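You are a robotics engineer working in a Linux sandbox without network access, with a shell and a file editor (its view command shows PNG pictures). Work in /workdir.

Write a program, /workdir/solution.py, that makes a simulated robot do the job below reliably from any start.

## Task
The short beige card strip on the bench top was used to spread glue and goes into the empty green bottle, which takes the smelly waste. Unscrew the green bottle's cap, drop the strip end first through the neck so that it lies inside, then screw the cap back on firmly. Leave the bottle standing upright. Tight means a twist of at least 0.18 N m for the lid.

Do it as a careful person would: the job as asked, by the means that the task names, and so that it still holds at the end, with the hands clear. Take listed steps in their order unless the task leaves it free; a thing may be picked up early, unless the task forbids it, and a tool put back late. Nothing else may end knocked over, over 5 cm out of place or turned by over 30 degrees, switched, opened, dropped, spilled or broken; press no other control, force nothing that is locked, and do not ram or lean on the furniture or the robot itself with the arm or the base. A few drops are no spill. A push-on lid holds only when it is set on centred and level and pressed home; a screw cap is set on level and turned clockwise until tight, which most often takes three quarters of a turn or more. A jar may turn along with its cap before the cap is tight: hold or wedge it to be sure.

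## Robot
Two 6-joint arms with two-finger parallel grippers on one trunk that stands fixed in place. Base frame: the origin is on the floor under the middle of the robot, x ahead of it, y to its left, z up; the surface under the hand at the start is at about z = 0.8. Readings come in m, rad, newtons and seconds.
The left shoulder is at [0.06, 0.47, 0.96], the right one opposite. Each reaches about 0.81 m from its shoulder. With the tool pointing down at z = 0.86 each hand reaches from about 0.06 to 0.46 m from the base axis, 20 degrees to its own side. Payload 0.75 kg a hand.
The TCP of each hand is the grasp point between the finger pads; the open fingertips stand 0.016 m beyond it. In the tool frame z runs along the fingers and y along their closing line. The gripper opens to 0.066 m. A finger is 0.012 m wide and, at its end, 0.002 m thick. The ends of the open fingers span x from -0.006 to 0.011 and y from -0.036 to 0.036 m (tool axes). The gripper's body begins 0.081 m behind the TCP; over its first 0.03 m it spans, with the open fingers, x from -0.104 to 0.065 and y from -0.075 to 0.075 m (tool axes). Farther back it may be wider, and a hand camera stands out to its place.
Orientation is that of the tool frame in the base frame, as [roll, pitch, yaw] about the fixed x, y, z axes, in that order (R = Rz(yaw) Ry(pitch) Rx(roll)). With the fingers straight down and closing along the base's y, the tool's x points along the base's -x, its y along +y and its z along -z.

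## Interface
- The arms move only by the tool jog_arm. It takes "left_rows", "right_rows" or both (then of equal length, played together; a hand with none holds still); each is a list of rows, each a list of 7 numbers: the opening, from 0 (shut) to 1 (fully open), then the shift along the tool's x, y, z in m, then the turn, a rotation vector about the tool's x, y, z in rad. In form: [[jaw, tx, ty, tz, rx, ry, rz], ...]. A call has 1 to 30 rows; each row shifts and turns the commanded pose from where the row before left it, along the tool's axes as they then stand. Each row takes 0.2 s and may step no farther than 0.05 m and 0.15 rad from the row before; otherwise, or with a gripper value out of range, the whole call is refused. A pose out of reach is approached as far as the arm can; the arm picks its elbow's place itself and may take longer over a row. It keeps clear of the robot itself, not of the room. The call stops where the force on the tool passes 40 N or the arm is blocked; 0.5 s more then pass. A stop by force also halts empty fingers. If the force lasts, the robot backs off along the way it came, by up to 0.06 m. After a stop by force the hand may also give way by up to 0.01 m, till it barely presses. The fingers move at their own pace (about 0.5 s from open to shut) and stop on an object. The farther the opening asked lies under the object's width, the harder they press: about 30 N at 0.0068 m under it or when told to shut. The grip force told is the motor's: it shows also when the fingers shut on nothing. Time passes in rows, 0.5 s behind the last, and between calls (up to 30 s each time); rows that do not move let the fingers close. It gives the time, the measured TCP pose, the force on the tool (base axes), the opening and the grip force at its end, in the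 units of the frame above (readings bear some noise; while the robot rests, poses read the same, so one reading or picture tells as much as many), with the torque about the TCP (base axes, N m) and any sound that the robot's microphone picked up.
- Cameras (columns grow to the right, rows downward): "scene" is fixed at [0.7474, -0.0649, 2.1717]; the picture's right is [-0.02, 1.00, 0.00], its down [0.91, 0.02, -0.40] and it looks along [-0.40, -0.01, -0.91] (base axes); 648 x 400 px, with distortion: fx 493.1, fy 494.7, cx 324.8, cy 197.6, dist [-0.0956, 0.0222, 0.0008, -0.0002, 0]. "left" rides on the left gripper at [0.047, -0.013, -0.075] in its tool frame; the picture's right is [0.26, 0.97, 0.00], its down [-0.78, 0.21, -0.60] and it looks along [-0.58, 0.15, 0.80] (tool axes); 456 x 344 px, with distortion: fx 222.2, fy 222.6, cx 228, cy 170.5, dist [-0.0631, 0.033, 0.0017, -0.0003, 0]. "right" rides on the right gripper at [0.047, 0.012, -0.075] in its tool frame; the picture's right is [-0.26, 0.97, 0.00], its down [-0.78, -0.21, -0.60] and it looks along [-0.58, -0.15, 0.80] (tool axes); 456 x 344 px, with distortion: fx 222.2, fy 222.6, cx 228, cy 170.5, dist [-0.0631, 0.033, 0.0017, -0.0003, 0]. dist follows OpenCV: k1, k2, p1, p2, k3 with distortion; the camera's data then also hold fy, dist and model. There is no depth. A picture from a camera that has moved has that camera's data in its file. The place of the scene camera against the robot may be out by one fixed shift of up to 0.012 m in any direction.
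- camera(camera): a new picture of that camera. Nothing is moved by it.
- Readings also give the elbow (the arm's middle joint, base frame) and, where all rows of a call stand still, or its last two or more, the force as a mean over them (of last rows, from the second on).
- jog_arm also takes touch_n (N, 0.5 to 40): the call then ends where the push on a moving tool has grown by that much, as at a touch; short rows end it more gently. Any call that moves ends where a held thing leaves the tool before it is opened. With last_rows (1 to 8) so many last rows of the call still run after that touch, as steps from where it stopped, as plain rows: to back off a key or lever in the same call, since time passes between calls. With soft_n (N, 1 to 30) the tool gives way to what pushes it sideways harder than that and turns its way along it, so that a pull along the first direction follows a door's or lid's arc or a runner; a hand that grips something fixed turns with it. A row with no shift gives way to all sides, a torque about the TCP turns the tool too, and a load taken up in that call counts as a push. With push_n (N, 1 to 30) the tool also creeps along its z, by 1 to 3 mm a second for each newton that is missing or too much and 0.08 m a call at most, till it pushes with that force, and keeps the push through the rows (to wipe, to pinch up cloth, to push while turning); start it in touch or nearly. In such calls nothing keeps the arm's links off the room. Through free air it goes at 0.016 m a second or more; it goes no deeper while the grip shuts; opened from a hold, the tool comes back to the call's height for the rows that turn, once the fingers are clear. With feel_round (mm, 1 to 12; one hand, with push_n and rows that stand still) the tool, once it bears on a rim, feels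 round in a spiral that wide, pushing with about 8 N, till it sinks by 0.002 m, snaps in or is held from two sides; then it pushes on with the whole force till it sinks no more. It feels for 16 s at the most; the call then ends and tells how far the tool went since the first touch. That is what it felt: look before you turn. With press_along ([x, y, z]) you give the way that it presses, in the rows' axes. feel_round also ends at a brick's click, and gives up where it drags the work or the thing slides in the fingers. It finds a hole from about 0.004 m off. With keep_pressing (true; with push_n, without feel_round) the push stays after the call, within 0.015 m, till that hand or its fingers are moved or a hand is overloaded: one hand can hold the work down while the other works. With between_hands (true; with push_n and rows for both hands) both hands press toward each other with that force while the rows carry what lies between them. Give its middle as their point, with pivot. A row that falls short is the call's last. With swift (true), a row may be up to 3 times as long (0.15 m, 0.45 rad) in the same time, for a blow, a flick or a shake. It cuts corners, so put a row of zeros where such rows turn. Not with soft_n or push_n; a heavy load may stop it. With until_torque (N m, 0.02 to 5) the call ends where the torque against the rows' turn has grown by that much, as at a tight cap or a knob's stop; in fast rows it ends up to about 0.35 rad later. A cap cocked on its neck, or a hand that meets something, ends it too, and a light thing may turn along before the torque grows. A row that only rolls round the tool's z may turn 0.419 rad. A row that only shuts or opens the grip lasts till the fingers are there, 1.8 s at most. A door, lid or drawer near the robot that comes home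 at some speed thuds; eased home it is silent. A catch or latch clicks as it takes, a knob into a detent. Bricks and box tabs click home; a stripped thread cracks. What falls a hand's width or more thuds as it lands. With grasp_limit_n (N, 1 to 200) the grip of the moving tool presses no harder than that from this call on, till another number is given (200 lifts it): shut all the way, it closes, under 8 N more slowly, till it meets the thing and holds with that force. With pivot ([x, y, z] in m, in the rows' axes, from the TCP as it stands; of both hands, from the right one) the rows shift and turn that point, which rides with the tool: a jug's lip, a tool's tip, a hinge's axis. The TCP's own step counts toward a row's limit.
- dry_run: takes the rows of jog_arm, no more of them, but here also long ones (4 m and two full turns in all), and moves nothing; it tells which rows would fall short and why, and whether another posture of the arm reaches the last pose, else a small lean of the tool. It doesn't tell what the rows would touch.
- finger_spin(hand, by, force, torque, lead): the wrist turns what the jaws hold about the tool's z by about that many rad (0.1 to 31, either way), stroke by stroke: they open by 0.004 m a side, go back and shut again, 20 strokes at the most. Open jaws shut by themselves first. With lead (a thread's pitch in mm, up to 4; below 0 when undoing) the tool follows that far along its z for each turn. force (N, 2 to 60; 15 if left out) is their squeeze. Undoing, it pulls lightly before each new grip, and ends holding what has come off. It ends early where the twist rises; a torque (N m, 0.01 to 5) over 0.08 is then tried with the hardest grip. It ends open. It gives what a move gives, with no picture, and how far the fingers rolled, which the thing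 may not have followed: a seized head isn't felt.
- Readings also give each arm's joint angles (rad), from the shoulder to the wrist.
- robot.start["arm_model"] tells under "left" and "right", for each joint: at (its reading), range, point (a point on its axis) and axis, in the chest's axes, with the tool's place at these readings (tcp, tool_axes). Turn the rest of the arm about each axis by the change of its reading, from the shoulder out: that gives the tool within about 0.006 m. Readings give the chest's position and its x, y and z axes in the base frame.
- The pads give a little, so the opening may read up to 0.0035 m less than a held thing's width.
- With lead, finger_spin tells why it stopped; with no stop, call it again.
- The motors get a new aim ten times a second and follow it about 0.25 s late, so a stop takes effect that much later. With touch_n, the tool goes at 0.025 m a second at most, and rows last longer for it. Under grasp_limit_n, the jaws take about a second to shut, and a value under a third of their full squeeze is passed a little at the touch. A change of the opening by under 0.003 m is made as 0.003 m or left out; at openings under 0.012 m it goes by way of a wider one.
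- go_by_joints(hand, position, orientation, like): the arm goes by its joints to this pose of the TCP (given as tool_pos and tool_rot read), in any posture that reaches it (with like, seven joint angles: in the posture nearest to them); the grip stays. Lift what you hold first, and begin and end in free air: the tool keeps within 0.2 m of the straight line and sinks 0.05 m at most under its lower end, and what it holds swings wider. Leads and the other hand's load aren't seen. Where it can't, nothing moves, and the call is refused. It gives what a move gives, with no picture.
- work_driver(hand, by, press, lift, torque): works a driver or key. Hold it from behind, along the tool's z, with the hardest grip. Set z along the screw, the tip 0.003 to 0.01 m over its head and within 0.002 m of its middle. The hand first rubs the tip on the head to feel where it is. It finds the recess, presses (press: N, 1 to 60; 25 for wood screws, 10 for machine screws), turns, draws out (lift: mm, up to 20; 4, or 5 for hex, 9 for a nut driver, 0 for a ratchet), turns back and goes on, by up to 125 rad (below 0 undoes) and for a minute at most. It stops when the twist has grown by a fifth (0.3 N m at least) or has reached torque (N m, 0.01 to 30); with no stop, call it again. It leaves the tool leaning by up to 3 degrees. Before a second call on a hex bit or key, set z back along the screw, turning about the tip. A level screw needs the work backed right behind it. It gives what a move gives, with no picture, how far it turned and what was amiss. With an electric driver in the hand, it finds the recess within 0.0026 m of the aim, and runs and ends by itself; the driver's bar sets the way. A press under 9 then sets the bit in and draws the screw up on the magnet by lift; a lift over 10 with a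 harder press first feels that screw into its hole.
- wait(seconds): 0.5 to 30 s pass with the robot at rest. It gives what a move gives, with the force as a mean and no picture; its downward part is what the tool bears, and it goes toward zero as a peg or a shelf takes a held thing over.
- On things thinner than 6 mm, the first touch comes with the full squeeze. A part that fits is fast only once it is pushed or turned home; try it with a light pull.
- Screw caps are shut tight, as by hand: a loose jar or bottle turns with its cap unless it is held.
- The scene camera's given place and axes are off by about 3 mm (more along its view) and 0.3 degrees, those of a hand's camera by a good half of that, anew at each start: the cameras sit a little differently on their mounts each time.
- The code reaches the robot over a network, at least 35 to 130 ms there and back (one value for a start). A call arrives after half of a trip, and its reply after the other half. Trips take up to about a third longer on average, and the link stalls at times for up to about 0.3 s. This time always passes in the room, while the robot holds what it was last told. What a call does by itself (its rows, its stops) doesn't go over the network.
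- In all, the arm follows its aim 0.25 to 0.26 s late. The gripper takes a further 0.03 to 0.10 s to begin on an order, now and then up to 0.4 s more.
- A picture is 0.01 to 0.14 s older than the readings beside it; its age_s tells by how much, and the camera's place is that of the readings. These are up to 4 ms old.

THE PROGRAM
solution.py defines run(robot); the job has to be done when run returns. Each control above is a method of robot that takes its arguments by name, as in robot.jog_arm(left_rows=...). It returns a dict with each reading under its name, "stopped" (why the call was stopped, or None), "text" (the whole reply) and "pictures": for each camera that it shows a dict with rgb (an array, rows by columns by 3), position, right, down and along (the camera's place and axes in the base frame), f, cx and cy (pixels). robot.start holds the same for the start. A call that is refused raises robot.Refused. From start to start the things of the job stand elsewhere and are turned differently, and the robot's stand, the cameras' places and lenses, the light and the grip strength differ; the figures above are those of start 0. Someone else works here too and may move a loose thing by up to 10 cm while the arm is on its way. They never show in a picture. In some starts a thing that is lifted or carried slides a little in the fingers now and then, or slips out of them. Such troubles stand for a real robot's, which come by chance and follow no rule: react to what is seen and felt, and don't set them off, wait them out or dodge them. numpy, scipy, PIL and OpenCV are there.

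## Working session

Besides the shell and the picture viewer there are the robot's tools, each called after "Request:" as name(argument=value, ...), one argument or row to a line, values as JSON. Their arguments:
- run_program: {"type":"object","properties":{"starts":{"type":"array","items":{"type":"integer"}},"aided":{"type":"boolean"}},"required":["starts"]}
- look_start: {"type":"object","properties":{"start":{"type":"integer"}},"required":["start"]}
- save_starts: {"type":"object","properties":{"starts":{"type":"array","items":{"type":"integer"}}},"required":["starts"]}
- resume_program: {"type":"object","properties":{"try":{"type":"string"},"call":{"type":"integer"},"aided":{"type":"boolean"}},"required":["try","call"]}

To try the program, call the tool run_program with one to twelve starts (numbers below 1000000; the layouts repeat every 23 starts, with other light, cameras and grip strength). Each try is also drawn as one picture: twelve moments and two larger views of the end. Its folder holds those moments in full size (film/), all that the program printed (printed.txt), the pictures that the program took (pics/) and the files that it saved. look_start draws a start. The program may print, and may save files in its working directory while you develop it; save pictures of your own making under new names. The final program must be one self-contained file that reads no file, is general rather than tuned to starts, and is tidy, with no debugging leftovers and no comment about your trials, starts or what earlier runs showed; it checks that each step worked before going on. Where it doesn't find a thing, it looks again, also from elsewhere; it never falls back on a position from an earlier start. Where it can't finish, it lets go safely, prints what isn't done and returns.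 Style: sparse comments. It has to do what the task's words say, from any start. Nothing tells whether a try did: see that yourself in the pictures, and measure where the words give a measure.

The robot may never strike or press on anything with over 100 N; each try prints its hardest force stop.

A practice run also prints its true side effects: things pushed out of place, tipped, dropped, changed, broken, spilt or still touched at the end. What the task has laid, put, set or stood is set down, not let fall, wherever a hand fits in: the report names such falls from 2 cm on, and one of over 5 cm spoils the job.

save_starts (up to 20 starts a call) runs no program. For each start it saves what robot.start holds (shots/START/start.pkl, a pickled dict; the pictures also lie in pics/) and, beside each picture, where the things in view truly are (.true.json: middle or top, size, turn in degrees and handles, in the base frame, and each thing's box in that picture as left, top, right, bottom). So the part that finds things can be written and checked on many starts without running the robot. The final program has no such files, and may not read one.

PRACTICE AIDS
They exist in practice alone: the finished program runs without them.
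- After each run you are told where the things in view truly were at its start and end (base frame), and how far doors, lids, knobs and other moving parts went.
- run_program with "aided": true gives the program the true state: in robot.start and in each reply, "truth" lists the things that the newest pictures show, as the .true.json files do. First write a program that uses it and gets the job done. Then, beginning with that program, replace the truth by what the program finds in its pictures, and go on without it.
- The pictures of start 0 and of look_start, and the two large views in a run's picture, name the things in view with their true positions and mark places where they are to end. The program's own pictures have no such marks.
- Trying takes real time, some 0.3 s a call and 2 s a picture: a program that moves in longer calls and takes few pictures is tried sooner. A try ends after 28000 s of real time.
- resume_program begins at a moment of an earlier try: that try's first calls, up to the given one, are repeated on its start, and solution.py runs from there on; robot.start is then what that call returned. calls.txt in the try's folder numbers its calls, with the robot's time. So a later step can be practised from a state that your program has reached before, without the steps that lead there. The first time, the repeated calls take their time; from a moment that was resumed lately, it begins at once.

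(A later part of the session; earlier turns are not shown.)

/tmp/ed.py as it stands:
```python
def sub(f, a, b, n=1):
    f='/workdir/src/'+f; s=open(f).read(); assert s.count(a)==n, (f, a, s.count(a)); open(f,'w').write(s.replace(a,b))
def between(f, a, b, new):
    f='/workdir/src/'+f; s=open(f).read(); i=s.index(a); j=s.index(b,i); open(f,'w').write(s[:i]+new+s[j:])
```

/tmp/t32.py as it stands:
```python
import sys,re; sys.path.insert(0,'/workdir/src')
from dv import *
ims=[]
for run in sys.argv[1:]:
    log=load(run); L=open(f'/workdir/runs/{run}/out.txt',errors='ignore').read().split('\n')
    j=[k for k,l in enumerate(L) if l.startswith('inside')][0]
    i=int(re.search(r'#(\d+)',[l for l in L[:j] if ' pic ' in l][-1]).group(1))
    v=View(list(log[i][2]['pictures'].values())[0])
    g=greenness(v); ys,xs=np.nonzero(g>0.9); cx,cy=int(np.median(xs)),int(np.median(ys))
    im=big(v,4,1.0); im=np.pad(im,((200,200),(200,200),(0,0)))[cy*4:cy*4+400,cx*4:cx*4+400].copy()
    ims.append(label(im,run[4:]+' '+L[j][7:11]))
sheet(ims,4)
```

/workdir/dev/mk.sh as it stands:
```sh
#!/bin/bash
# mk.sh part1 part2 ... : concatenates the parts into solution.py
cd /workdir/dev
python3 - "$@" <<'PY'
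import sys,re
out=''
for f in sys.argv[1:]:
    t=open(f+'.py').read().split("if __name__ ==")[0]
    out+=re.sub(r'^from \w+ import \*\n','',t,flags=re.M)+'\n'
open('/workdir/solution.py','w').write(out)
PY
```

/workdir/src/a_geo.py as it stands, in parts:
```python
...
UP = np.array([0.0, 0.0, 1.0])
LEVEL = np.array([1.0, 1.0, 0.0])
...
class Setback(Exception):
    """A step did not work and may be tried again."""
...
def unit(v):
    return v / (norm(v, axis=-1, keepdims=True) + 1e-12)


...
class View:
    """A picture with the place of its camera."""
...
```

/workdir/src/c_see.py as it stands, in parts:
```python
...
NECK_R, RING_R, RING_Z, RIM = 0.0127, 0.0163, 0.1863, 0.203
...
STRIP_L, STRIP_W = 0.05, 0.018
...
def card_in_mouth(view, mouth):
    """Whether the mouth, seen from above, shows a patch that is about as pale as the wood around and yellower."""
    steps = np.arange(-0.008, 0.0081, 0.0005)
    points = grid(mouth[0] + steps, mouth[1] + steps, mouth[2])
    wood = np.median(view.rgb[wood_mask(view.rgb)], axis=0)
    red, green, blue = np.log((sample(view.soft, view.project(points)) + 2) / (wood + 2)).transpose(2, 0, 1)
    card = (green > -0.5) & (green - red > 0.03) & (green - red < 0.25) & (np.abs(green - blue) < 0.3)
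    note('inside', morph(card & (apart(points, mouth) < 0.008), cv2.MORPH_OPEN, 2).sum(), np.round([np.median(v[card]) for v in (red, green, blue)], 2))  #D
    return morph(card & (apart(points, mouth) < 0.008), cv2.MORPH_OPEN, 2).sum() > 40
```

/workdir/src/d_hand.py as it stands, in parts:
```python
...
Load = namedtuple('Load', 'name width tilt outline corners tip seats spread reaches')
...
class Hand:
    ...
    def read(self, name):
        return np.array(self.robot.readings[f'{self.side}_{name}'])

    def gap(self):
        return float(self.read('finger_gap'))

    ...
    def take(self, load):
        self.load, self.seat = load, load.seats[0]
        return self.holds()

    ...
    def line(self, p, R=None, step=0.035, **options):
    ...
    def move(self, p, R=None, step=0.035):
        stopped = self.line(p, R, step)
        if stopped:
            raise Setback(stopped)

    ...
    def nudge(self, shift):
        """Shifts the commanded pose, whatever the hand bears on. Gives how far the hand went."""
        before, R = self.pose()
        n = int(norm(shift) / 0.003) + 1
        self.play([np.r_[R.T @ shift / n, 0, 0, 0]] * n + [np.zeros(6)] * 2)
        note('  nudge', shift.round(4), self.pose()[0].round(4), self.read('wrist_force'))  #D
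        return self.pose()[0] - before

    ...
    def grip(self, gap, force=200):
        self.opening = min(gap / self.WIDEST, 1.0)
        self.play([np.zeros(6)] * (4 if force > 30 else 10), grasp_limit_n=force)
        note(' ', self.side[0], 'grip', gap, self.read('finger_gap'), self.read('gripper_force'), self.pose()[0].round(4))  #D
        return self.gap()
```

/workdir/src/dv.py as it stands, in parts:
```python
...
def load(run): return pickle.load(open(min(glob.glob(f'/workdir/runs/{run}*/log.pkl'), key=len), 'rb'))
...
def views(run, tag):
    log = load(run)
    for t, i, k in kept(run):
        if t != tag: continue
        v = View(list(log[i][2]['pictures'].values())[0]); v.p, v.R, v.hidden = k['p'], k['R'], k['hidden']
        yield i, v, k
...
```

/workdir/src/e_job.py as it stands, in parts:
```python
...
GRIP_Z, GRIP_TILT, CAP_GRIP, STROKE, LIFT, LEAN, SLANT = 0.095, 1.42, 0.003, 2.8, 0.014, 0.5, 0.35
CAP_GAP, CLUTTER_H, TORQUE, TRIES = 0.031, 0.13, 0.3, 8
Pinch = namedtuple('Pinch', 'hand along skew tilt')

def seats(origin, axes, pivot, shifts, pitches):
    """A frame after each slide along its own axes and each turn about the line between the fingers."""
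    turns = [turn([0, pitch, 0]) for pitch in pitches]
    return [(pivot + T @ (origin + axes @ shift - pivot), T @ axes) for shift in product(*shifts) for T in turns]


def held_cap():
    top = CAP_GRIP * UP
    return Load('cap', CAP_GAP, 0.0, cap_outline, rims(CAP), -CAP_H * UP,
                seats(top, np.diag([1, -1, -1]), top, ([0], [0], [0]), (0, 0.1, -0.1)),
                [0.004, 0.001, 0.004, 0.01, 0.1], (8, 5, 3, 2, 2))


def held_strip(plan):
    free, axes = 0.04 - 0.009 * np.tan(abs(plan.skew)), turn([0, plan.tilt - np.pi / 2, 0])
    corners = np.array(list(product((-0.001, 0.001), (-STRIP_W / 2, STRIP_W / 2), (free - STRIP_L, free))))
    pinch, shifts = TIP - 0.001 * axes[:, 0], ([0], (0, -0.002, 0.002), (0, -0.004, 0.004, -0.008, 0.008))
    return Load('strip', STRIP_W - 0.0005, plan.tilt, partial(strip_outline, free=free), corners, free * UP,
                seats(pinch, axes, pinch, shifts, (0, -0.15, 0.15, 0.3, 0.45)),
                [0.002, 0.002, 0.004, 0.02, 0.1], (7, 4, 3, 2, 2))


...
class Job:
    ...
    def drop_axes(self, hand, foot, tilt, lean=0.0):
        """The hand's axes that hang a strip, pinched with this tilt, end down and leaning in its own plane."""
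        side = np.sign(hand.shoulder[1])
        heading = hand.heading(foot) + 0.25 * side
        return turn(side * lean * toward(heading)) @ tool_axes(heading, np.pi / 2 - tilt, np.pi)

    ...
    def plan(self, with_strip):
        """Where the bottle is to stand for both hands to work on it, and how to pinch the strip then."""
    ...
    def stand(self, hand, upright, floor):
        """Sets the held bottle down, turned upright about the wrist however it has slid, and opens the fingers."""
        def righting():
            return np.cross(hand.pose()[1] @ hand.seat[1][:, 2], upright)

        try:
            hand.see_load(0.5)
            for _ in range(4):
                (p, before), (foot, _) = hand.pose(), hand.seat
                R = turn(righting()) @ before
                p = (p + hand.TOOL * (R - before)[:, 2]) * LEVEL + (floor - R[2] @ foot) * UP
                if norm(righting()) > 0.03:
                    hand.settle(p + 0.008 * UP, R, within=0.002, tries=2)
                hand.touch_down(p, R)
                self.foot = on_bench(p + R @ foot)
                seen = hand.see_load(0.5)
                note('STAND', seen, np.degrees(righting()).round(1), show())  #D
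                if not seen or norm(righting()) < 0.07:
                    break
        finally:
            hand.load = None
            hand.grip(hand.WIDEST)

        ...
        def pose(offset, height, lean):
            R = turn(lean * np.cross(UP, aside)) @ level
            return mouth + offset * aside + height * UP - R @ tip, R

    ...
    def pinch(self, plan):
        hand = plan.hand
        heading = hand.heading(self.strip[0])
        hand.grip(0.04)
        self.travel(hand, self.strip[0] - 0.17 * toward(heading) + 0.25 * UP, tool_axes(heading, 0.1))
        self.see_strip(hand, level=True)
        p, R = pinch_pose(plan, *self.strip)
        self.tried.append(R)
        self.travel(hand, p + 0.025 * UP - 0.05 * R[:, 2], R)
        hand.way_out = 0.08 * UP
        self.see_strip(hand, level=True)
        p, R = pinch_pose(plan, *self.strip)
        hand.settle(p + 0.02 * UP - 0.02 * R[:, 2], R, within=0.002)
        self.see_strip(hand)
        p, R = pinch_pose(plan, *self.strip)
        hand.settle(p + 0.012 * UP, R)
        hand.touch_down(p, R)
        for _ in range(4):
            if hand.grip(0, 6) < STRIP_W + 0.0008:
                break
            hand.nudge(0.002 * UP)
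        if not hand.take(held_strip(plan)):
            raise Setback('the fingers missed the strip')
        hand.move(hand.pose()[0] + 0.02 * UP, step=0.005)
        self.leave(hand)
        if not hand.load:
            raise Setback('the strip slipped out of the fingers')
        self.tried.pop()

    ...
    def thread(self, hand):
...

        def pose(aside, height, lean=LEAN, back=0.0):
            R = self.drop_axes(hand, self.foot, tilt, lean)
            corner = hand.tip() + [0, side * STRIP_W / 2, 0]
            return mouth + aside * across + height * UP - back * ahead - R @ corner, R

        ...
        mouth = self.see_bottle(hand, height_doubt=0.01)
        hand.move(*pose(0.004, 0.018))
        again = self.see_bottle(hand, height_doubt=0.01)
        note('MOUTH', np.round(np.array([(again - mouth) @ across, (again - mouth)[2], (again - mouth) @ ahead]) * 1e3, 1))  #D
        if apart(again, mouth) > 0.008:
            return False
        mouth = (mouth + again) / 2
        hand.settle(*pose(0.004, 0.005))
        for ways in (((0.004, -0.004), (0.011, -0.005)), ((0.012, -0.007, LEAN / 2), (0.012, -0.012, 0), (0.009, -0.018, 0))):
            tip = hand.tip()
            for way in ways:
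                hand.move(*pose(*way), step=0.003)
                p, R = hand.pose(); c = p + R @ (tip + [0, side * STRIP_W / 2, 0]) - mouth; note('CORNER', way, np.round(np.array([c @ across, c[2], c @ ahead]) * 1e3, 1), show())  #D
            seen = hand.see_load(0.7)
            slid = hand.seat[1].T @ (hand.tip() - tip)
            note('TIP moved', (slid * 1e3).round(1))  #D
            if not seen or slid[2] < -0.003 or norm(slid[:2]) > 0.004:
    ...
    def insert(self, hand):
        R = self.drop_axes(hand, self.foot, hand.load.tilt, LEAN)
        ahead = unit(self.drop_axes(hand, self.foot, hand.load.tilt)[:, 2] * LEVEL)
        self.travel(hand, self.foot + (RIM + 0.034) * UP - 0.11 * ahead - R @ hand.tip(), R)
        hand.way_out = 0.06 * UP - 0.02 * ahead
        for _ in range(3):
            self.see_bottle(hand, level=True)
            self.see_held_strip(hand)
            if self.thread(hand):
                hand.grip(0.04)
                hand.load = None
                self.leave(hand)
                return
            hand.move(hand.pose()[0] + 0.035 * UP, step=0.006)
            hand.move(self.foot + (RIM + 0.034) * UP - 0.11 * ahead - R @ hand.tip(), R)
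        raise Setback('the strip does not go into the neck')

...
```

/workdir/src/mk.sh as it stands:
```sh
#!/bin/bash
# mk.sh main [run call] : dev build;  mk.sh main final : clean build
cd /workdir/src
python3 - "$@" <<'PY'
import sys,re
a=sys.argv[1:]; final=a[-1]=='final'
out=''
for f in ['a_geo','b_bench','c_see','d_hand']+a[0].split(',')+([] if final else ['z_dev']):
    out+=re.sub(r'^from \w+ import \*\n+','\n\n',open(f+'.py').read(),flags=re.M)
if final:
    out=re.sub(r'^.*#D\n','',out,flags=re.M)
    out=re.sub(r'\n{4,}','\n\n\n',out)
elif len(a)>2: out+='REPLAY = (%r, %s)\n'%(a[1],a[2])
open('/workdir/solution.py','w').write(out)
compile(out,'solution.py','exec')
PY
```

```bash
cd /workdir/src && cat > /tmp/e3.py <<'EOF'
import sys; sys.path.insert(0,'/tmp')
from ed import *
sub('e_job.py', """                seats(top, np.diag([1, -1, -1]), top, ([0], [0], [0]), (0, 0.1, -0.1)),
                [0.004, 0.001, 0.004, 0.01, 0.1], (8, 5, 3, 2, 2))""", """                seats(top, np.diag([1, -1, -1]), top, (ASIDE, ASIDE, [0]), (0, 0.1, -0.1)),
                [0.004, 0.003, 0.004, 0.01, 0.1], (8, 5, 3, 2, 2))""")
sub('e_job.py', "([0], (0, -0.002, 0.002), (0, -0.004", "([0], ASIDE, (0, -0.004")
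sub('e_job.py', "[0.002, 0.002, 0.004, 0.02, 0.1], (7,", "[0.002, 0.003, 0.004, 0.02, 0.1], (7,")
sub('e_job.py', "CAP_GAP, CLUTTER_H, TORQUE, TRIES = 0.031, 0.13, 0.3, 8\n", "CAP_GAP, STRIP_GAP, CLUTTER_H, TORQUE, TRIES, TOPPLE = 0.031, 0.0175, 0.13, 0.3, 12, 0.12\nASIDE = (0, -0.003, 0.003)\n")
sub('e_job.py', "Load('strip', STRIP_W - 0.0005,", "Load('strip', STRIP_GAP,")
between('e_job.py', "        for _ in range(4):\n            if hand.grip(0, 6)", "        hand.move(hand.pose()[0] + 0.02 * UP, step=0.005)", """        for _ in range(3):
            if hand.grip(0, 6) < STRIP_GAP + 0.0004:
                break
            hand.nudge(0.002 * UP)
        if hand.gap() > STRIP_GAP + 0.0004 or abs(plan.skew) > 0.35:
            hand.line(hand.pose()[0] + 0.002 * UP - 0.035 * unit(R[:, 2] * LEVEL), step=0.005)
            self.tried.pop()
            raise Setback('the strip lay askew in the fingers and was drawn nearer')
        if not hand.take(held_strip(plan)):
            raise Setback('the fingers missed the strip')
""")
sub('e_job.py', """        def pose(aside, height, lean=LEAN, back=0.0):
            R = self.drop_axes(hand, self.foot, tilt, lean)
""", """        def pose(aside, height, lean=LEAN, pitch=0.0, back=0.0):
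            R = self.drop_axes(hand, self.foot, tilt + side * pitch, lean)
""")
sub('e_job.py', "(0.009, -0.018, 0))):", "(0.009, -0.018, 0, TOPPLE))):")
sub('c_see.py', "(green > -0.5) &", "(green > -0.9) &")
EOF
python3 /tmp/e3.py && ./mk.sh e_job && cat > /tmp/t35.py <<'EOF'
import sys,re; sys.path.insert(0,'/workdir/src')
from dv import *
for d in sorted(glob.glob('/workdir/runs/03[679]*')):
    run=d.split('/')[-1]
    log=load(run); L=open(f'/workdir/runs/{run}/out.txt',errors='ignore').read().split('\n')
    js=[k for k,l in enumerate(L) if l.startswith('inside')]
    if not js: continue
    i=int(re.search(r'#(\d+)',[l for l in L[:js[0]] if ' pic ' in l][-1]).group(1))
    i0,v0,k=[x for x in views(run,'bottle') if x[0]<i][-1]
    mouth=k['foot']+RIM*k['axes'][:,2]
    r0=View(list(log[i0][2]['pictures'].values())[0]); v=View(list(log[i][2]['pictures'].values())[0])
    T=v0.R@r0.R.T; v.p=v0.p+T@(v.p-r0.p); v.R=T@v.R
    print(run,L[js[0]][:11],'->',end=' '); card_in_mouth(v,mouth)
EOF
python3 /tmp/t35.py
```

```text
036_start28 inside 447  -> inside 389 [-0.04  0.06 -0.04]
036_start40 inside 462  -> inside 464 [-0.05  0.07  0.01]
036_start45 inside 443  -> inside 455 [-0.13 -0.03 -0.14]
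036_start6 inside 471  -> inside 472 [0.12 0.24 0.16]
037_start14 inside 418  -> inside 351 [-0.14 -0.03 -0.13]
037_start17 inside 465  -> inside 420 [0.13 0.25 0.15]
037_start24 inside 223  -> inside 227 [-0.37 -0.28 -0.41]
037_start4 inside 94 [ -> inside 90 [-0.48 -0.37 -0.53]
037_start44 inside 433  -> inside 419 [-0.12 -0.01 -0.1 ]
037_start5 inside 115  -> inside 101 [-0.52 -0.43 -0.54]
039_start100 inside 66 [ -> inside 86 [-0.48 -0.39 -0.5 ]
039_start101 inside 0 [- -> inside 0 [-0.57 -0.47 -0.55]
039_start102 inside 86 [ -> inside 138 [-0.56 -0.48 -0.61]
039_start103 inside 461  -> inside 463 [0.11 0.22 0.12]
039_start104 inside 435  -> inside 448 [-0.19 -0.08 -0.18]
039_start105 inside 0 [- -> inside 0 [-0.53 -0.42 -0.53]
039_start106 inside 0 [- -> inside 0 [-0.56 -0.45 -0.61]
039_start107 inside 118  -> inside 59 [-0.4  -0.3  -0.43]
039_start108 inside 240  -> inside 294 [-0.34 -0.25 -0.32]
039_start109 inside 458  -> inside 397 [-0.06  0.05 -0.04]
039_start110 inside 436  -> inside 324 [-0.07  0.04 -0.05]
039_start111 inside 0 [- -> inside 0 [-0.5  -0.39 -0.54]
```

Request:
run_program(
  starts=[101,105,106,107,110,111,112,113,114,115,116,117],
  aided=true,
)

```text
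start 101: the program ran to its end; ended at 369 s after 189 calls; force stops 0; side effects: none; picture: runs/040_start101/film.png
truly, at the start (base frame, m): thinner bottle middle [0.403, 0.086, 0.901], turned -37.0 degrees; card strip middle [0.401, 0.004, 0.801], turned 164.0 degrees; lid middle [0.403, 0.086, 0.998], turned -37.0 degrees; lasting margin middle [0.571, -0.348, 0.9], its own corners [[0.64, -0.32, 0.887], [0.522, -0.319, 0.914], [0.522, -0.372, 0.914], [0.64, -0.387, 0.887]], 44% lying open
truly, at the end (base frame, m): thinner bottle middle [0.405, 0.088, 0.901], turned -39.0 degrees; lasting margin middle [0.571, -0.348, 0.9], its own corners [[0.64, -0.32, 0.887], [0.522, -0.319, 0.914], [0.522, -0.372, 0.914], [0.64, -0.387, 0.887]], 44% lying open; lid middle [0.405, 0.088, 0.998], turned -37.0 degrees; bench stove knob middle [0.55, 0.358, 0.858], turned to 0.0 degrees (shut 0.0, open 150.0); lasting margin middle [0.571, -0.202, 0.901], its own corners [[0.64, -0.163, 0.887], [0.522, -0.178, 0.915], [0.522, -0.231, 0.916], [0.64, -0.23, 0.887]], 49% lying open
truly, parts that move: bench stove knob turns from 0 (shut) to 150 (open) degrees: 0 at the start, 0 to 0 on the way, 0 at the end; pincer handle turns from 0 (shut) to 42 (open) degrees: 10 at the start, 10 to 10 on the way, 10 at the end
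SOUND heard: thud
 TURNED 239.0 [0.18 0.37 0.46] [ 0.22 -0.21 -0.34] tle [0.296, 0.147, 0.902] -28 0 rip [0.296, 0.148, 0.812] 41 15 lid [0.296, 0.147, 0.999] -27 0
 Done: the strip is in the bottle and the cap is on tight.

start 105: the program ran to its end; ended at 423 s after 220 calls; force stops 0; side effects: none; picture: runs/040_start105/film.png
truly, at the start (base frame, m): thinner bottle middle [0.464, 0.296, 0.901], turned 153.0 degrees; card strip middle [0.472, -0.073, 0.801], turned -43.0 degrees; lid middle [0.464, 0.296, 0.998], turned 153.0 degrees; lasting margin middle [0.571, -0.298, 0.9], its own corners [[0.64, -0.27, 0.887], [0.522, -0.269, 0.914], [0.522, -0.322, 0.914], [0.64, -0.337, 0.887]], 44% lying open; bench stove knob middle [0.55, 0.408, 0.858], turned to 0.0 degrees (shut 0.0, open 150.0)
truly, at the end (base frame, m): thinner bottle middle [0.461, 0.297, 0.901], turned 152.0 degrees; lid middle [0.461, 0.297, 0.999], turned 158.0 degrees; bench stove knob middle [0.55, 0.408, 0.858], turned to 0.0 degrees (shut 0.0, open 150.0); lasting margin middle [0.571, -0.298, 0.9], its own corners [[0.64, -0.27, 0.887], [0.522, -0.269, 0.914], [0.522, -0.322, 0.914], [0.64, -0.337, 0.887]], 44% lying open
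truly, parts that move: bench stove knob turns from 0 (shut) to 150 (open) degrees: 0 at the start, 0 to 0 on the way, 0 at the end; pincer handle turns from 0 (shut) to 42 (open) degrees: 10 at the start, 10 to 10 on the way, 10 at the end
Setback in drop_strip: the strip is not where it was
 SOUND heard: thud
 TURNED 240.0 [0.48 0.36 0.35] [ 0.16 -0.3  -0.26] tle [0.351, 0.134, 0.902] 126 1 rip [0.349, 0.133, 0.812] -152 14 lid [0.351, 0.135, 0.999] 132 1
 Done: the strip is in the bottle and the cap is on tight.

start 106: the program ran to its end; ended at 537 s after 286 calls; force stops 0; side effects: none; picture: runs/040_start106/film.png
truly, at the start (base frame, m): thinner bottle middle [0.464, 0.057, 0.901], turned 140.0 degrees; card strip middle [0.453, -0.122, 0.801], turned -49.0 degrees; lasting margin middle [0.571, -0.348, 0.9], its own corners [[0.64, -0.32, 0.887], [0.522, -0.319, 0.914], [0.522, -0.372, 0.914], [0.64, -0.387, 0.887]], 44% lying open; bench stove knob middle [0.55, 0.358, 0.858], turned to 0.0 degrees (shut 0.0, open 150.0)
truly, at the end (base frame, m): thinner bottle middle [0.463, 0.051, 0.901], turned 141.0 degrees; lasting margin middle [0.571, -0.348, 0.9], its own corners [[0.64, -0.32, 0.887], [0.522, -0.319, 0.914], [0.522, -0.372, 0.914], [0.64, -0.387, 0.887]], 44% lying open; bench stove knob middle [0.55, 0.358, 0.858], turned to 0.0 degrees (shut 0.0, open 150.0)
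truly, parts that move: bench stove knob turns from 0 (shut) to 150 (open) degrees: 0 at the start, 0 to 0 on the way, 0 at the end; pincer handle turns from 0 (shut) to 42 (open) degrees: 10 at the start, 10 to 10 on the way, 10 at the end
Setback in drop_strip: the strip is not where it was
 Setback in drop_strip: the strip slipped out of the fingers
 Setback in drop_strip: the strip lay askew in the fingers and was drawn nearer
 Setback in drop_strip: the strip lay askew in the fingers and was drawn nearer
 SOUND heard: thud
 TURNED 258.0 [-0.22 -0.35  0.35] [-0.16  0.04 -0.28] tle [0.353, 0.133, 0.902] 153 1 rip [0.352, 0.133, 0.81] 78 169 lid [0.354, 0.133, 0.999] 155 1
 Done: the strip is in the bottle and the cap is on tight.

start 107: the program ran to its end; ended at 363 s after 196 calls; force stops 0; side effects: none; picture: runs/040_start107/film.png
truly, at the start (base frame, m): thinner bottle middle [0.348, 0.21, 0.901], turned 55.0 degrees; card strip middle [0.461, -0.115, 0.801], turned -105.0 degrees; lid middle [0.348, 0.21, 0.998], turned 55.0 degrees; lasting margin middle [0.571, -0.348, 0.9], its own corners [[0.64, -0.32, 0.887], [0.522, -0.319, 0.914], [0.522, -0.372, 0.914], [0.64, -0.387, 0.887]], 44% lying open; bench stove knob middle [0.55, 0.358, 0.858], turned to 0.0 degrees (shut 0.0, open 150.0)
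truly, at the end (base frame, m): thinner bottle middle [0.339, 0.212, 0.901], turned 59.0 degrees; lid middle [0.339, 0.212, 0.999], turned 54.0 degrees; lasting margin middle [0.571, -0.348, 0.9], its own corners [[0.64, -0.32, 0.887], [0.522, -0.319, 0.914], [0.522, -0.372, 0.914], [0.64, -0.387, 0.887]], 44% lying open; bench stove knob middle [0.55, 0.358, 0.858], turned to 0.0 degrees (shut 0.0, open 150.0)
truly, parts that move: bench stove knob turns from 0 (shut) to 150 (open) degrees: 0 at the start, 0 to 0 on the way, 0 at the end; pincer handle turns from 0 (shut) to 42 (open) degrees: 10 at the start, 10 to 10 on the way, 10 at the end
Setback in drop_strip: the strip is not where it was
 SOUND heard: thud
 TURNED 249.0 [0.21 0.39 0.39] [ 0.07 -0.19 -0.24] tle [0.315, 0.137, 0.902] 58 1 rip [0.314, 0.136, 0.811] -167 168 lid [0.317, 0.139, 0.999] 53 1
 Done: the strip is in the bottle and the cap is on tight.

start 110: the program ran to its end; ended at 400 s after 216 calls; force stops 0; side effects: none; picture: runs/040_start110/film.png
truly, at the start (base frame, m): thinner bottle middle [0.39, 0.116, 0.901], turned -130.0 degrees; card strip middle [0.492, -0.026, 0.801], turned -97.0 degrees; lid middle [0.39, 0.116, 0.998], turned -130.0 degrees; lasting margin middle [0.571, -0.348, 0.9], its own corners [[0.64, -0.32, 0.887], [0.522, -0.319, 0.914], [0.522, -0.372, 0.914], [0.64, -0.387, 0.887]], 44% lying open; bench stove knob middle [0.55, 0.358, 0.858], turned to 0.0 degrees (shut 0.0, open 150.0)
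truly, at the end (base frame, m): thinner bottle middle [0.397, 0.113, 0.901], turned -136.0 degrees; lid middle [0.397, 0.113, 0.999], turned -129.0 degrees; lasting margin middle [0.571, -0.348, 0.9], its own corners [[0.64, -0.32, 0.887], [0.522, -0.319, 0.914], [0.522, -0.372, 0.914], [0.64, -0.387, 0.887]], 44% lying open; bench stove knob middle [0.55, 0.358, 0.858], turned to 0.0 degrees (shut 0.0, open 150.0)
truly, parts that move: bench stove knob turns from 0 (shut) to 150 (open) degrees: 0 at the start, 0 to 0 on the way, 0 at the end; pincer handle turns from 0 (shut) to 42 (open) degrees: 10 at the start, 10 to 10 on the way, 10 at the end
Setback in drop_strip: the strip is not where it was
 SOUND heard: thud
 TURNED 241.0 [-0.14 -0.43  0.31] [ 0.06 -0.15 -0.25] tle [0.363, 0.129, 0.902] -132 0 rip [0.363, 0.129, 0.811] 77 15 lid [0.364, 0.129, 0.999] -126 0
 Done: the strip is in the bottle and the cap is on tight.

start 111: the program ran to its end; ended at 340 s after 181 calls; force stops 0; side effects: none; picture: runs/040_start111/film.png
truly, at the start (base frame, m): thinner bottle middle [0.421, 0.093, 0.901], turned -141.0 degrees; card strip middle [0.378, -0.14, 0.801], turned 89.0 degrees; lasting margin middle [0.571, -0.348, 0.9], its own corners [[0.64, -0.32, 0.887], [0.522, -0.319, 0.914], [0.522, -0.372, 0.914], [0.64, -0.387, 0.887]], 44% lying open; bench stove knob middle [0.55, 0.358, 0.858], turned to 0.0 degrees (shut 0.0, open 150.0); lid middle [0.421, 0.093, 0.998], turned -141.0 degrees
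truly, at the end (base frame, m): thinner bottle middle [0.421, 0.092, 0.901], turned -135.0 degrees; lasting margin middle [0.571, -0.348, 0.9], its own corners [[0.64, -0.32, 0.887], [0.522, -0.319, 0.914], [0.522, -0.372, 0.914], [0.64, -0.387, 0.887]], 44% lying open; lid middle [0.421, 0.092, 0.999], turned -131.0 degrees; bench stove knob middle [0.55, 0.358, 0.858], turned to 0.0 degrees (shut 0.0, open 150.0)
truly, parts that move: bench stove knob turns from 0 (shut) to 150 (open) degrees: 0 at the start, 0 to 0 on the way, 0 at the end; pincer handle turns from 0 (shut) to 42 (open) degrees: 10 at the start, 10 to 10 on the way, 10 at the end
SOUND heard: thud
 TURNED 243.0 [-0.34 -0.22  0.33] [-0.4   0.11 -0.23] tle [0.348, 0.117, 0.902] -128 0 rip [0.348, 0.117, 0.812] -130 15 lid [0.348, 0.118, 0.999] -125 0
 Done: the strip is in the bottle and the cap is on tight.

start 112: the program ran to its end; ended at 491 s after 267 calls; force stops 0; side effects: none; picture: runs/040_start112/film.png
truly, at the start (base frame, m): thinner bottle middle [0.471, 0.146, 0.901], turned -148.0 degrees; card strip middle [0.502, -0.016, 0.801], turned -27.0 degrees; lid middle [0.471, 0.146, 0.998], turned -148.0 degrees; lasting margin middle [0.571, -0.348, 0.9], its own corners [[0.64, -0.32, 0.887], [0.522, -0.319, 0.914], [0.522, -0.372, 0.914], [0.64, -0.387, 0.887]], 44% lying open
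truly, at the end (base frame, m): thinner bottle middle [0.472, 0.152, 0.901], turned -147.0 degrees; lasting margin middle [0.571, -0.348, 0.9], its own corners [[0.64, -0.32, 0.887], [0.522, -0.319, 0.914], [0.522, -0.372, 0.914], [0.64, -0.387, 0.887]], 44% lying open; lid middle [0.472, 0.152, 0.999], turned -155.0 degrees; bench stove knob middle [0.55, 0.358, 0.858], turned to 0.0 degrees (shut 0.0, open 150.0); lasting margin middle [0.571, -0.202, 0.901], its own corners [[0.64, -0.163, 0.887], [0.522, -0.178, 0.915], [0.522, -0.231, 0.916], [0.64, -0.23, 0.887]], 49% lying open
truly, parts that move: bench stove knob turns from 0 (shut) to 150 (open) degrees: 0 at the start, 0 to 0 on the way, 0 at the end; pincer handle turns from 0 (shut) to 42 (open) degrees: 10 at the start, 10 to 10 on the way, 10 at the end
SOUND heard: thud
 Setback in drop_strip: stopped in row 4 (right hand): the held thing left the tool; the commanded pose is now the measured one
 SOUND heard: thud
 TURNED 243.0 [-0.48 -0.27  0.36] [-0.51  0.18 -0.34] tle [0.303, 0.04, 0.902] -139 0 rip [0.303, 0.042, 0.812] 23 13 lid [0.303, 0.04, 0.999] -147 0
 Done: the strip is in the bottle and the cap is on tight.

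start 113: the program ran to its end; ended at 475 s after 244 calls; force stops 0; side effects: none; picture: runs/040_start113/film.png
truly, at the start (base frame, m): thinner bottle middle [0.453, 0.206, 0.901], turned 93.0 degrees; card strip middle [0.459, 0.11, 0.801], turned 124.0 degrees; lid middle [0.453, 0.206, 0.998], turned 93.0 degrees; lasting margin middle [0.571, -0.298, 0.9], its own corners [[0.64, -0.27, 0.887], [0.522, -0.269, 0.914], [0.522, -0.322, 0.914], [0.64, -0.337, 0.887]], 44% lying open; bench stove knob middle [0.55, 0.408, 0.858], turned to 0.0 degrees (shut 0.0, open 150.0)
truly, at the end (base frame, m): thinner bottle middle [0.454, 0.209, 0.901], turned 95.0 degrees; lid middle [0.454, 0.209, 0.999], turned 92.0 degrees; bench stove knob middle [0.55, 0.408, 0.858], turned to 0.0 degrees (shut 0.0, open 150.0); lasting margin middle [0.571, -0.298, 0.9], its own corners [[0.64, -0.27, 0.887], [0.522, -0.269, 0.914], [0.522, -0.322, 0.914], [0.64, -0.337, 0.887]], 44% lying open
truly, parts that move: bench stove knob turns from 0 (shut) to 150 (open) degrees: 0 at the start, 0 to 0 on the way, 0 at the end; pincer handle turns from 0 (shut) to 42 (open) degrees: 10 at the start, 10 to 10 on the way, 10 at the end
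Setback in drop_strip: the strip is not where it was
 Setback in drop_strip: the strip slipped out of the fingers
 SOUND heard: thud
 TURNED 242.0 [0.31 0.05 0.33] [-0.06 -0.1  -0.2 ] tle [0.295, 0.088, 0.902] 68 0 rip [0.295, 0.088, 0.812] -117 15 lid [0.296, 0.088, 0.999] 65 0
 Done: the strip is in the bottle and the cap is on tight.

start 114: the program ran to its end; ended at 390 s after 210 calls; force stops 0; side effects: none; picture: runs/040_start114/film.png
truly, at the start (base frame, m): thinner bottle middle [0.468, 0.12, 0.901], turned -60.0 degrees; card strip middle [0.37, 0.045, 0.801], turned 90.0 degrees; lid middle [0.468, 0.12, 0.998], turned -60.0 degrees; lasting margin middle [0.571, -0.348, 0.9], its own corners [[0.64, -0.32, 0.887], [0.522, -0.319, 0.914], [0.522, -0.372, 0.914], [0.64, -0.387, 0.887]], 44% lying open
truly, at the end (base frame, m): thinner bottle middle [0.467, 0.123, 0.901], turned -58.0 degrees; lasting margin middle [0.571, -0.348, 0.9], its own corners [[0.64, -0.32, 0.887], [0.522, -0.319, 0.914], [0.522, -0.372, 0.914], [0.64, -0.387, 0.887]], 44% lying open; lid middle [0.467, 0.123, 0.999], turned -62.0 degrees; bench stove knob middle [0.55, 0.358, 0.858], turned to 0.0 degrees (shut 0.0, open 150.0)
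truly, parts that move: bench stove knob turns from 0 (shut) to 150 (open) degrees: 0 at the start, 0 to 0 on the way, 0 at the end; pincer handle turns from 0 (shut) to 42 (open) degrees: 10 at the start, 10 to 10 on the way, 10 at the end
Setback in unscrew: the bottle slid in the fingers
 SOUND heard: thud
 TURNED 241.0 [0.32 0.17 0.37] [ 0.47 -0.33 -0.23] tle [0.315, 0.141, 0.902] -46 1 rip [0.316, 0.14, 0.812] -143 15 lid [0.315, 0.142, 0.999] -50 1
 Setback in put_back: the bottle slid in the fingers
 Done: the strip is in the bottle and the cap is on tight.

start 115: the program ran to its end; ended at 369 s after 189 calls; force stops 0; side effects: none; picture: runs/040_start115/film.png
truly, at the start (base frame, m): thinner bottle middle [0.35, 0.147, 0.901], turned -172.0 degrees; card strip middle [0.423, 0.043, 0.801], turned 174.0 degrees; lid middle [0.35, 0.147, 0.998], turned -173.0 degrees; lasting margin middle [0.521, -0.348, 0.9], its own corners [[0.59, -0.32, 0.887], [0.472, -0.319, 0.914], [0.472, -0.372, 0.914], [0.59, -0.387, 0.887]], 44% lying open; bench stove knob middle [0.5, 0.358, 0.858], turned to 0.0 degrees (shut 0.0, open 150.0); lasting margin middle [0.521, -0.202, 0.901], its own corners [[0.59, -0.163, 0.887], [0.472, -0.178, 0.915], [0.472, -0.231, 0.916], [0.59, -0.23, 0.887]], 49% lying open; shoe on its last middle [0.59, -0.349, 0.853], turned 180.0 degrees; pincer handle middle [0.58, -0.485, 0.809], turned to 10.0 degrees (shut 0.0, open 42.0)
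truly, at the end (base frame, m): thinner bottle middle [0.354, 0.149, 0.901], turned -161.0 degrees; lid middle [0.354, 0.149, 0.999], turned -176.0 degrees; lasting margin middle [0.521, -0.348, 0.9], its own corners [[0.59, -0.32, 0.887], [0.472, -0.319, 0.914], [0.472, -0.372, 0.914], [0.59, -0.387, 0.887]], 44% lying open; bench stove knob middle [0.5, 0.358, 0.858], turned to 0.0 degrees (shut 0.0, open 150.0); lasting margin middle [0.521, -0.202, 0.901], its own corners [[0.59, -0.163, 0.887], [0.472, -0.178, 0.915], [0.472, -0.231, 0.916], [0.59, -0.23, 0.887]], 49% lying open; shoe on its last middle [0.59, -0.349, 0.853], turned 180.0 degrees; pincer handle middle [0.58, -0.485, 0.809], turned to 10.0 degrees (shut 0.0, open 42.0); pincers middle [0.578, -0.506, 0.809], turned 9.0 degrees
truly, parts that move: bench stove knob turns from 0 (shut) to 150 (open) degrees: 0 at the start, 0 to 0 on the way, 0 at the end; pincer handle turns from 0 (shut) to 42 (open) degrees: 10 at the start, 10 to 10 on the way, 10 at the end
SOUND heard: thud
 TURNED 240.0 [0.04 0.08 0.31] [ 0.37 -0.23 -0.22] tle [0.245, 0.163, 0.902] -152 1 rip [0.245, 0.162, 0.812] -55 164 lid [0.245, 0.165, 0.999] -167 1
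 Done: the strip is in the bottle and the cap is on tight.

start 116: the program ran to its end; ended at 638 s after 338 calls; force stops 0; side effects: none; picture: runs/040_start116/film.png
truly, at the start (base frame, m): thinner bottle middle [0.467, 0.112, 0.901], turned -170.0 degrees; card strip middle [0.48, -0.053, 0.801], turned 123.0 degrees; lid middle [0.467, 0.112, 0.998], turned -170.0 degrees; lasting margin middle [0.571, -0.348, 0.9], its own corners [[0.64, -0.32, 0.887], [0.522, -0.319, 0.914], [0.522, -0.372, 0.914], [0.64, -0.387, 0.887]], 44% lying open
truly, at the end (base frame, m): thinner bottle middle [0.472, 0.108, 0.901], turned -172.0 degrees; lasting margin middle [0.571, -0.348, 0.9], its own corners [[0.64, -0.32, 0.887], [0.522, -0.319, 0.914], [0.522, -0.372, 0.914], [0.64, -0.387, 0.887]], 44% lying open; bench stove knob middle [0.55, 0.358, 0.858], turned to 0.0 degrees (shut 0.0, open 150.0); lid middle [0.472, 0.108, 0.999], turned -177.0 degrees
truly, parts that move: bench stove knob turns from 0 (shut) to 150 (open) degrees: 0 at the start, 0 to 0 on the way, 0 at the end; pincer handle turns from 0 (shut) to 42 (open) degrees: 10 at the start, 10 to 10 on the way, 10 at the end
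Setback in drop_strip: the strip is not where it was
 Setback in drop_strip: the strip lay askew in the fingers and was drawn nearer
 Setback in drop_strip: the strip is not where it was
 SOUND heard: thud
 Setback in drop_strip: stopped in row 4 (right hand): the held thing left the tool; the commanded pose is now the measured one
 SOUND heard: thud
 Setback in drop_strip: the strip is not seen in the bottle
 Setback in drop_strip: the card strip is not in sight
 TURNED 243.0 [0.31 0.2  0.33] [ 0.17 -0.12 -0.22] tle [0.298, 0.101, 0.902] -159 0 lid [0.298, 0.101, 0.999] -165 0
 Not done: the strip is not known to be in the bottle

start 117: the program ran to its end; ended at 436 s after 224 calls; force stops 0; side effects: none; picture: runs/040_start117/film.png
truly, at the start (base frame, m): thinner bottle middle [0.389, 0.198, 0.901], turned -46.0 degrees; card strip middle [0.425, 0.103, 0.801], turned 63.0 degrees; lid middle [0.389, 0.198, 0.998], turned -46.0 degrees; lasting margin middle [0.571, -0.298, 0.9], its own corners [[0.64, -0.27, 0.887], [0.522, -0.269, 0.914], [0.522, -0.322, 0.914], [0.64, -0.337, 0.887]], 44% lying open; bench stove knob middle [0.55, 0.408, 0.858], turned to 0.0 degrees (shut 0.0, open 150.0)
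truly, at the end (base frame, m): thinner bottle middle [0.386, 0.193, 0.901], turned -49.0 degrees; lid middle [0.386, 0.193, 0.999], turned -39.0 degrees; bench stove knob middle [0.55, 0.408, 0.858], turned to 0.0 degrees (shut 0.0, open 150.0); lasting margin middle [0.571, -0.298, 0.9], its own corners [[0.64, -0.27, 0.887], [0.522, -0.269, 0.914], [0.522, -0.322, 0.914], [0.64, -0.337, 0.887]], 44% lying open
truly, parts that move: bench stove knob turns from 0 (shut) to 150 (open) degrees: 0 at the start, 0 to 0 on the way, 0 at the end; pincer handle turns from 0 (shut) to 42 (open) degrees: 10 at the start, 10 to 10 on the way, 10 at the end
SOUND heard: thud
 Setback in drop_strip: the strip is not seen in the bottle
 Setback in drop_strip: the card strip is not in sight
 TURNED 246.0 [-0.19 -0.04  0.36] [-0.26 -0.07 -0.22] tle [0.298, 0.161, 0.902] -44 2 lid [0.299, 0.163, 0.999] -34 2
 Not done: the strip is not known to be in the bottle
```

```bash
cd /workdir; for s in 116 117; do echo == $s; grep -a -B1 -A16 "CORNER (0.009" runs/040_start$s/out.txt | grep -av "level innov\|  room" | sed 's/np.float64//g; s/array//g; s/  */ /g; s/lid .*//' | cut -c1-170; done; python3 /tmp/t33.py 040;  grep -a "CORNER (0.009" runs/040*/out.txt | sed 's/  */ /g; s/lid .*//; s/.*start//; s/out.txt:CORNER//'; grep -a "^inside" runs/040*/out.txt
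```

```text
== 116
 l t405 [0.2983 0.1122 1.0261] err [ 1.2 -0.2 0.1] [-0. 0.1 0.1] F [-7. 11.4 -1.8] gap 0.0171 q [-1.2 -0.2 2.2 1.4 0.4 1.6]
CORNER (0.009, -0.018, 0, 0.12) [ 8.4 -17.9 1. ] tle [0.297, 0.098, 0.902] -159 0 rip [0.301, 0.096, 1.01] -38 97 
 #220 pic left tle [0.297, 0.098, 0.902] -159 0 rip [0.301, 0.096, 1.01] -38 97 
held strip [-0.3 0.9 2.4] [-0.5 0.4 0. ] 1.0 1.0 14
TIP moved [-0.3 0.3 -0. ]
SOUND heard: thud
 l grip 0.04 0.0403 0.2 [0.2985 0.1118 1.0265]
 l grip 0.066 0.0661 0.1 [0.2982 0.1115 1.0266]
 l t412 [0.2826 0.126 1.0864] err [-0.7 1.1 -0.2] [ 0.1 -0. -0. ] F [ 2.3 -0.2 -8.6] gap 0.0661 q [-1.2 -0.3 2.2 1. 0.5 2. ]
 l t414 [0.2892 0.118 1.0902] err [-0.3 -0.4 -1.4] [-0.1 0.1 -0. ] F [-5.2 10.6 -7.1] gap 0.0661 q [-1.2 -0.2 1.9 0.4 0.8 2.6]
 #225 pic left tle [0.297, 0.098, 0.901] -159 0 rip [0.282, 0.111, 0.829] -54 90 
bottle [0.3101 0.0964 0.8 ] 1.0 [0.3085 0.1031 0.8003] [0.3054 0.1041 1.0033] [-0.3 -0.9 -0. ] [0.9 0.9] 189
 l t418 [0.3138 0.0827 1.0342] err [2.5 0.4 3.1] [ 0.1 -0.5 -0.1] F [-2.4 5.8 1.1] gap 0.0661 q [-1.1 -0. 1.9 0.5 0.6 2.5]
 l t419 [0.3093 0.0818 1.0295] err [-2. -0.5 -1.5] [ 0. 0.3 -0.1] F [ 0.6 -0.7 4.8] gap 0.0661 q [-1.2 -0. 1.9 0.5 0.6 2.5]
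 l t420 [0.3113 0.0827 1.0298] err [ 0. 0.4 -1.2] [0.1 0. 0.1] F [-4.4 7.6 -0.6] gap 0.0661 q [-1.1 -0. 1.9 0.5 0.6 2.5]
 #229 pic left tle [0.297, 0.098, 0.901] -159 0 rip [0.282, 0.111, 0.829] -54 90 
== 117
 r t175 [0.287 0.1485 1.0223] err [-0.4 1.1 0.5] [-0.1 0.1 0.5] F [ 4.1 19.2 -3.9] gap 0.0178 q [ 1.3 0.5 1.4 -1.4 0.4 -1.7]
CORNER (0.009, -0.018, 0, 0.12) [ 10.2 -17.5 0.5] tle [0.294, 0.16, 0.902] -42 0 rip [0.292, 0.16, 1.01] 47 97 
 #96 pic right tle [0.294, 0.16, 0.902] -42 0 rip [0.292, 0.159, 1.01] 47 97 
held strip [-0.1 0.2 -1.6] [-0.7 -0.2 -0.1] 1.0 1.0 19
TIP moved [-0.5 -0. -1. ]
SOUND heard: thud
 r grip 0.04 0.0397 0.0 [0.2851 0.1485 1.0224]
 r grip 0.066 0.0658 0.1 [0.285 0.1486 1.023 ]
 r t181 [0.2753 0.1318 1.0811] err [ 1.8 -0.4 -1.8] [ 0.3 0.3 -0.4] F [ 2. 2.8 -6.9] gap 0.0658 q [ 1.4 0.4 1.4 -1.1 0.4 -2. ]
 r t191 [ 0.2699 -0.45 1.1322] err [-0.1 -0. 2.2] [ 0.3 -0.6 0.1] F [10.4 2.8 6.2] gap 0.0658 q [ 0.1 -0.5 1.8 -0. 1.9 0.1]
 l t201 [0.2865 0.1811 1.0853] err [ 1.3 3. -6.2] [ 0.2 1.2 -0.4] F [0.5 1.7 6.7] gap 0.066 q [-1.1 -0.4 2.1 0.4 0.8 2.5]
 #104 pic left tle [0.295, 0.16, 0.901] -42 0 rip [0.312, 0.159, 0.829] 69 92 
bottle [0.3051 0.1587 0.8 ] 1.0 [0.3031 0.1647 0.8014] [0.3008 0.1656 1.0043] [-0.2 -0.7 0. ] [0.92 0.92] 188
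 l t205 [0.3081 0.1437 1.0329] err [-0.5 -0.4 0.5] [-0. 0.1 0. ] F [ 0.8 -0.4 9.1] gap 0.066 q [-1.1 -0.2 2.1 0.5 0.6 2.3]
 #106 pic left tle [0.295, 0.16, 0.901] -42 0 rip [0.312, 0.159, 0.829] 69 92 
101 r -0.15 0.4 | ^7.7 z20.9 F8 G17.6 z20.8 |  [ 1.5 1.9 -1.8] [0.1 0.7 0. ] 0.98 0.96 13
105 r 0.0 0.52 | ^8.4 z19.0 F6 G17.4 z18.8 |  [ 1. -0.6 -4.1] [-0.2 1. -0. ] 1.0 0.56 16
106 r 0.15 0.66 | ^6.6 z19.4 F6 G17.5 z19.5 | !! the strip slipped out of the fingers
106 r 0.45 0.4 | ^6.4 z19.7 F5 G20.5 z19.6 ^2.0 z19.6 F3 G20.3 z19.7 ^2.0 z19.7 F3 G20.2 z19.8 ^2.0 z19.8 F1 | !! the strip lay askew in the fingers and was draw
106 r 0.45 0.66 | ^6.8 z19.6 F5 G17.6 z19.6 | !! the strip lay askew in the fingers and was draw
106 r 0.0 0.52 | ^6.4 z19.5 F7 G17.5 z19.7 |  [ 0.4 0.9 -2.6] [0.4 4.1 0. ] 0.97 0.97 21
107 r 0.0 0.52 | ^7.2 z20.4 F4 G17.5 z20.3 |  [ 1.7 3. -0.4] [-0.9 0.5 -0.1] 0.91 0.94 9
110 r -0.15 0.66 | ^6.9 z17.3 F6 G17.5 z17.2 |  [-0.3 -0.2 -0.9] [ 0.2 3.2 -0. ] 0.95 0.98 21
111 r 0.0 0.52 | ^6.6 z19.9 F4 G17.3 z20.0 |  [ 0.3 1.1 -4.3] [ 1. 0.3 -0. ] 1.0 1.0 12
112 r 0.3 0.52 | ^6.1 z21.7 F4 G18.6 z21.8 ^2.0 z21.9 F6 G17.4 z21.8 |  [ 0.8 -0.2 -3.4] [1.6 1.6 0. ] 0.93 0.93 11
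112 l 0.0 0.52 | ^6.2 z19.4 F2 G17.4 z19.4 |  [ 2.3 1. -1. ] [ 0.4 -0.5 0. ] 1.0 1.0 9
113 r -0.3 0.66 | ^7.8 z18.1 F6 G17.5 z18.1 | !! the strip slipped out of the fingers
113 r -0.3 0.8 | ^7.8 z17.4 F5 G17.5 z17.4 |  [ 0.6 -0.5 -0.1] [-0.5 -0.5 0. ] 0.97 0.97 23
114 r 0.0 0.52 | ^6.2 z19.4 F9 G17.9 z19.2 |  [ 2.1 -0.9 -3.6] [-1.1 0.9 -0.1] 1.0 0.59 14
115 r 0.15 0.52 | ^7.1 z20.2 F6 G17.5 z20.0 |  [ 2.4 -0.4 1.9] [-0.1 0.4 0. ] 0.99 0.93 4
116 r 0.6 0.66 | ^6.8 z17.0 F7 G17.5 z16.9 | !! the strip lay askew in the fingers and was draw
116 r 0.3 0.66 | ^7.2 z17.4 F4 G17.5 z17.4 |  [-2.1 0.4 0.5] [ 0.2 1. -0. ] 1.0 1.0 21
116 l 0.3 0.4 | ^7.8 z18.5 F7 G17.5 z18.4 |  [0.2 0.7 2.3] [-0.3 0.2 -0. ] 0.99 0.93 11
117 r 0.0 0.52 | ^7.8 z16.0 F4 G17.8 z16.1 |  [ 0.8 -0.2 -0.6] [-1. -0.8 -0.1] 0.99 0.99 21
101/ (0.009, -0.018, 0, 0.12) [ 8.6 -18.9 -0. ] tle [0.295, 0.146, 0.901] -27 0 rip [0.294, 0.146, 1.009] -124 96 
105/ (0.009, -0.018, 0, 0.12) [ 9.7 -17.7 -0.6] tle [0.349, 0.132, 0.901] 127 0 rip [0.347, 0.13, 1.009] 45 96 
106/ (0.009, -0.018, 0, 0.12) [ 10. -19. -1.7] tle [0.352, 0.13, 0.902] 151 0 rip [0.348, 0.127, 1.008] 45 96 
107/ (0.009, -0.018, 0, 0.12) [ 8.7 -18.1 1. ] tle [0.318, 0.134, 0.902] 58 0 rip [0.315, 0.133, 1.012] -139 97 
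110/ (0.009, -0.018, 0, 0.12) [ 8.5 -18.9 0.1] tle [0.359, 0.131, 0.901] -128 0 rip [0.359, 0.13, 1.007] -139 96 
111/ (0.009, -0.018, 0, 0.12) [ 9.7 -18.1 -0.9] tle [0.351, 0.116, 0.901] -132 0 rip [0.35, 0.115, 1.009] 53 96 
112/ (0.009, -0.018, 0, 0.12) [ 7.6 -17.8 -2.8] tle [0.301, 0.04, 0.902] -139 1 rip [0.301, 0.041, 1.01] -60 83 
113/ (0.009, -0.018, 0, 0.12) [ 8.7 -17.7 0.5] tle [0.295, 0.085, 0.901] 68 0 rip [0.293, 0.083, 1.01] 54 97 
114/ (0.009, -0.018, 0, 0.12) [ 9.2 -18.2 0.2] tle [0.316, 0.138, 0.901] -46 0 rip [0.315, 0.136, 1.008] 31 96 
115/ (0.009, -0.018, 0, 0.12) [ 9.7 -17.1 -0.5] tle [0.244, 0.163, 0.902] -155 0 rip [0.243, 0.159, 1.011] -126 96 
116/ (0.009, -0.018, 0, 0.12) [ 8.4 -17.9 1. ] tle [0.297, 0.098, 0.902] -159 0 rip [0.301, 0.096, 1.01] -38 97 
117/ (0.009, -0.018, 0, 0.12) [ 10.2 -17.5 0.5] tle [0.294, 0.16, 0.902] -42 0 rip [0.292, 0.16, 1.01] 47 97 
runs/040_start101/out.txt:inside 474 [-0.08  0.04 -0.04]
runs/040_start105/out.txt:inside 107 [-0.57 -0.48 -0.59]
runs/040_start106/out.txt:inside 440 [-0.    0.11  0.02]
runs/040_start107/out.txt:inside 473 [0.12 0.24 0.16]
runs/040_start110/out.txt:inside 464 [-0.11 -0.   -0.1 ]
runs/040_start111/out.txt:inside 464 [0.04 0.14 0.05]
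runs/040_start112/out.txt:inside 500 [0.07 0.18 0.16]
runs/040_start113/out.txt:inside 83 [-0.55 -0.43 -0.57]
runs/040_start114/out.txt:inside 516 [0.13 0.25 0.22]
runs/040_start115/out.txt:inside 53 [-0.51 -0.42 -0.48]
runs/040_start116/out.txt:inside 0 [-0.57 -0.46 -0.61]
runs/040_start116/out.txt:inside 0 [-0.6  -0.48 -0.64]
runs/040_start117/out.txt:inside 0 [-0.64 -0.52 -0.68]
runs/040_start117/out.txt:inside 0 [-0.65 -0.52 -0.7 ]
```

```bash
cd /workdir; python3 /tmp/t32.py 040_start116 040_start117 040_start115 040_start113; python3 - <<'EOF'
import sys; sys.path.insert(0,'/workdir/src')
from dv import *
log=load('040_start117')
for n,k,o in log:
    if 'thud' in o['text']: print([x for x in o.keys() if 'left' not in x and 'right' not in x], o.get('heard'))
EOF
```

```text
['stopped', 'text', 'time', 'chest position', 'chest axes', 'heard', 'truth', 'pictures'] thud
```

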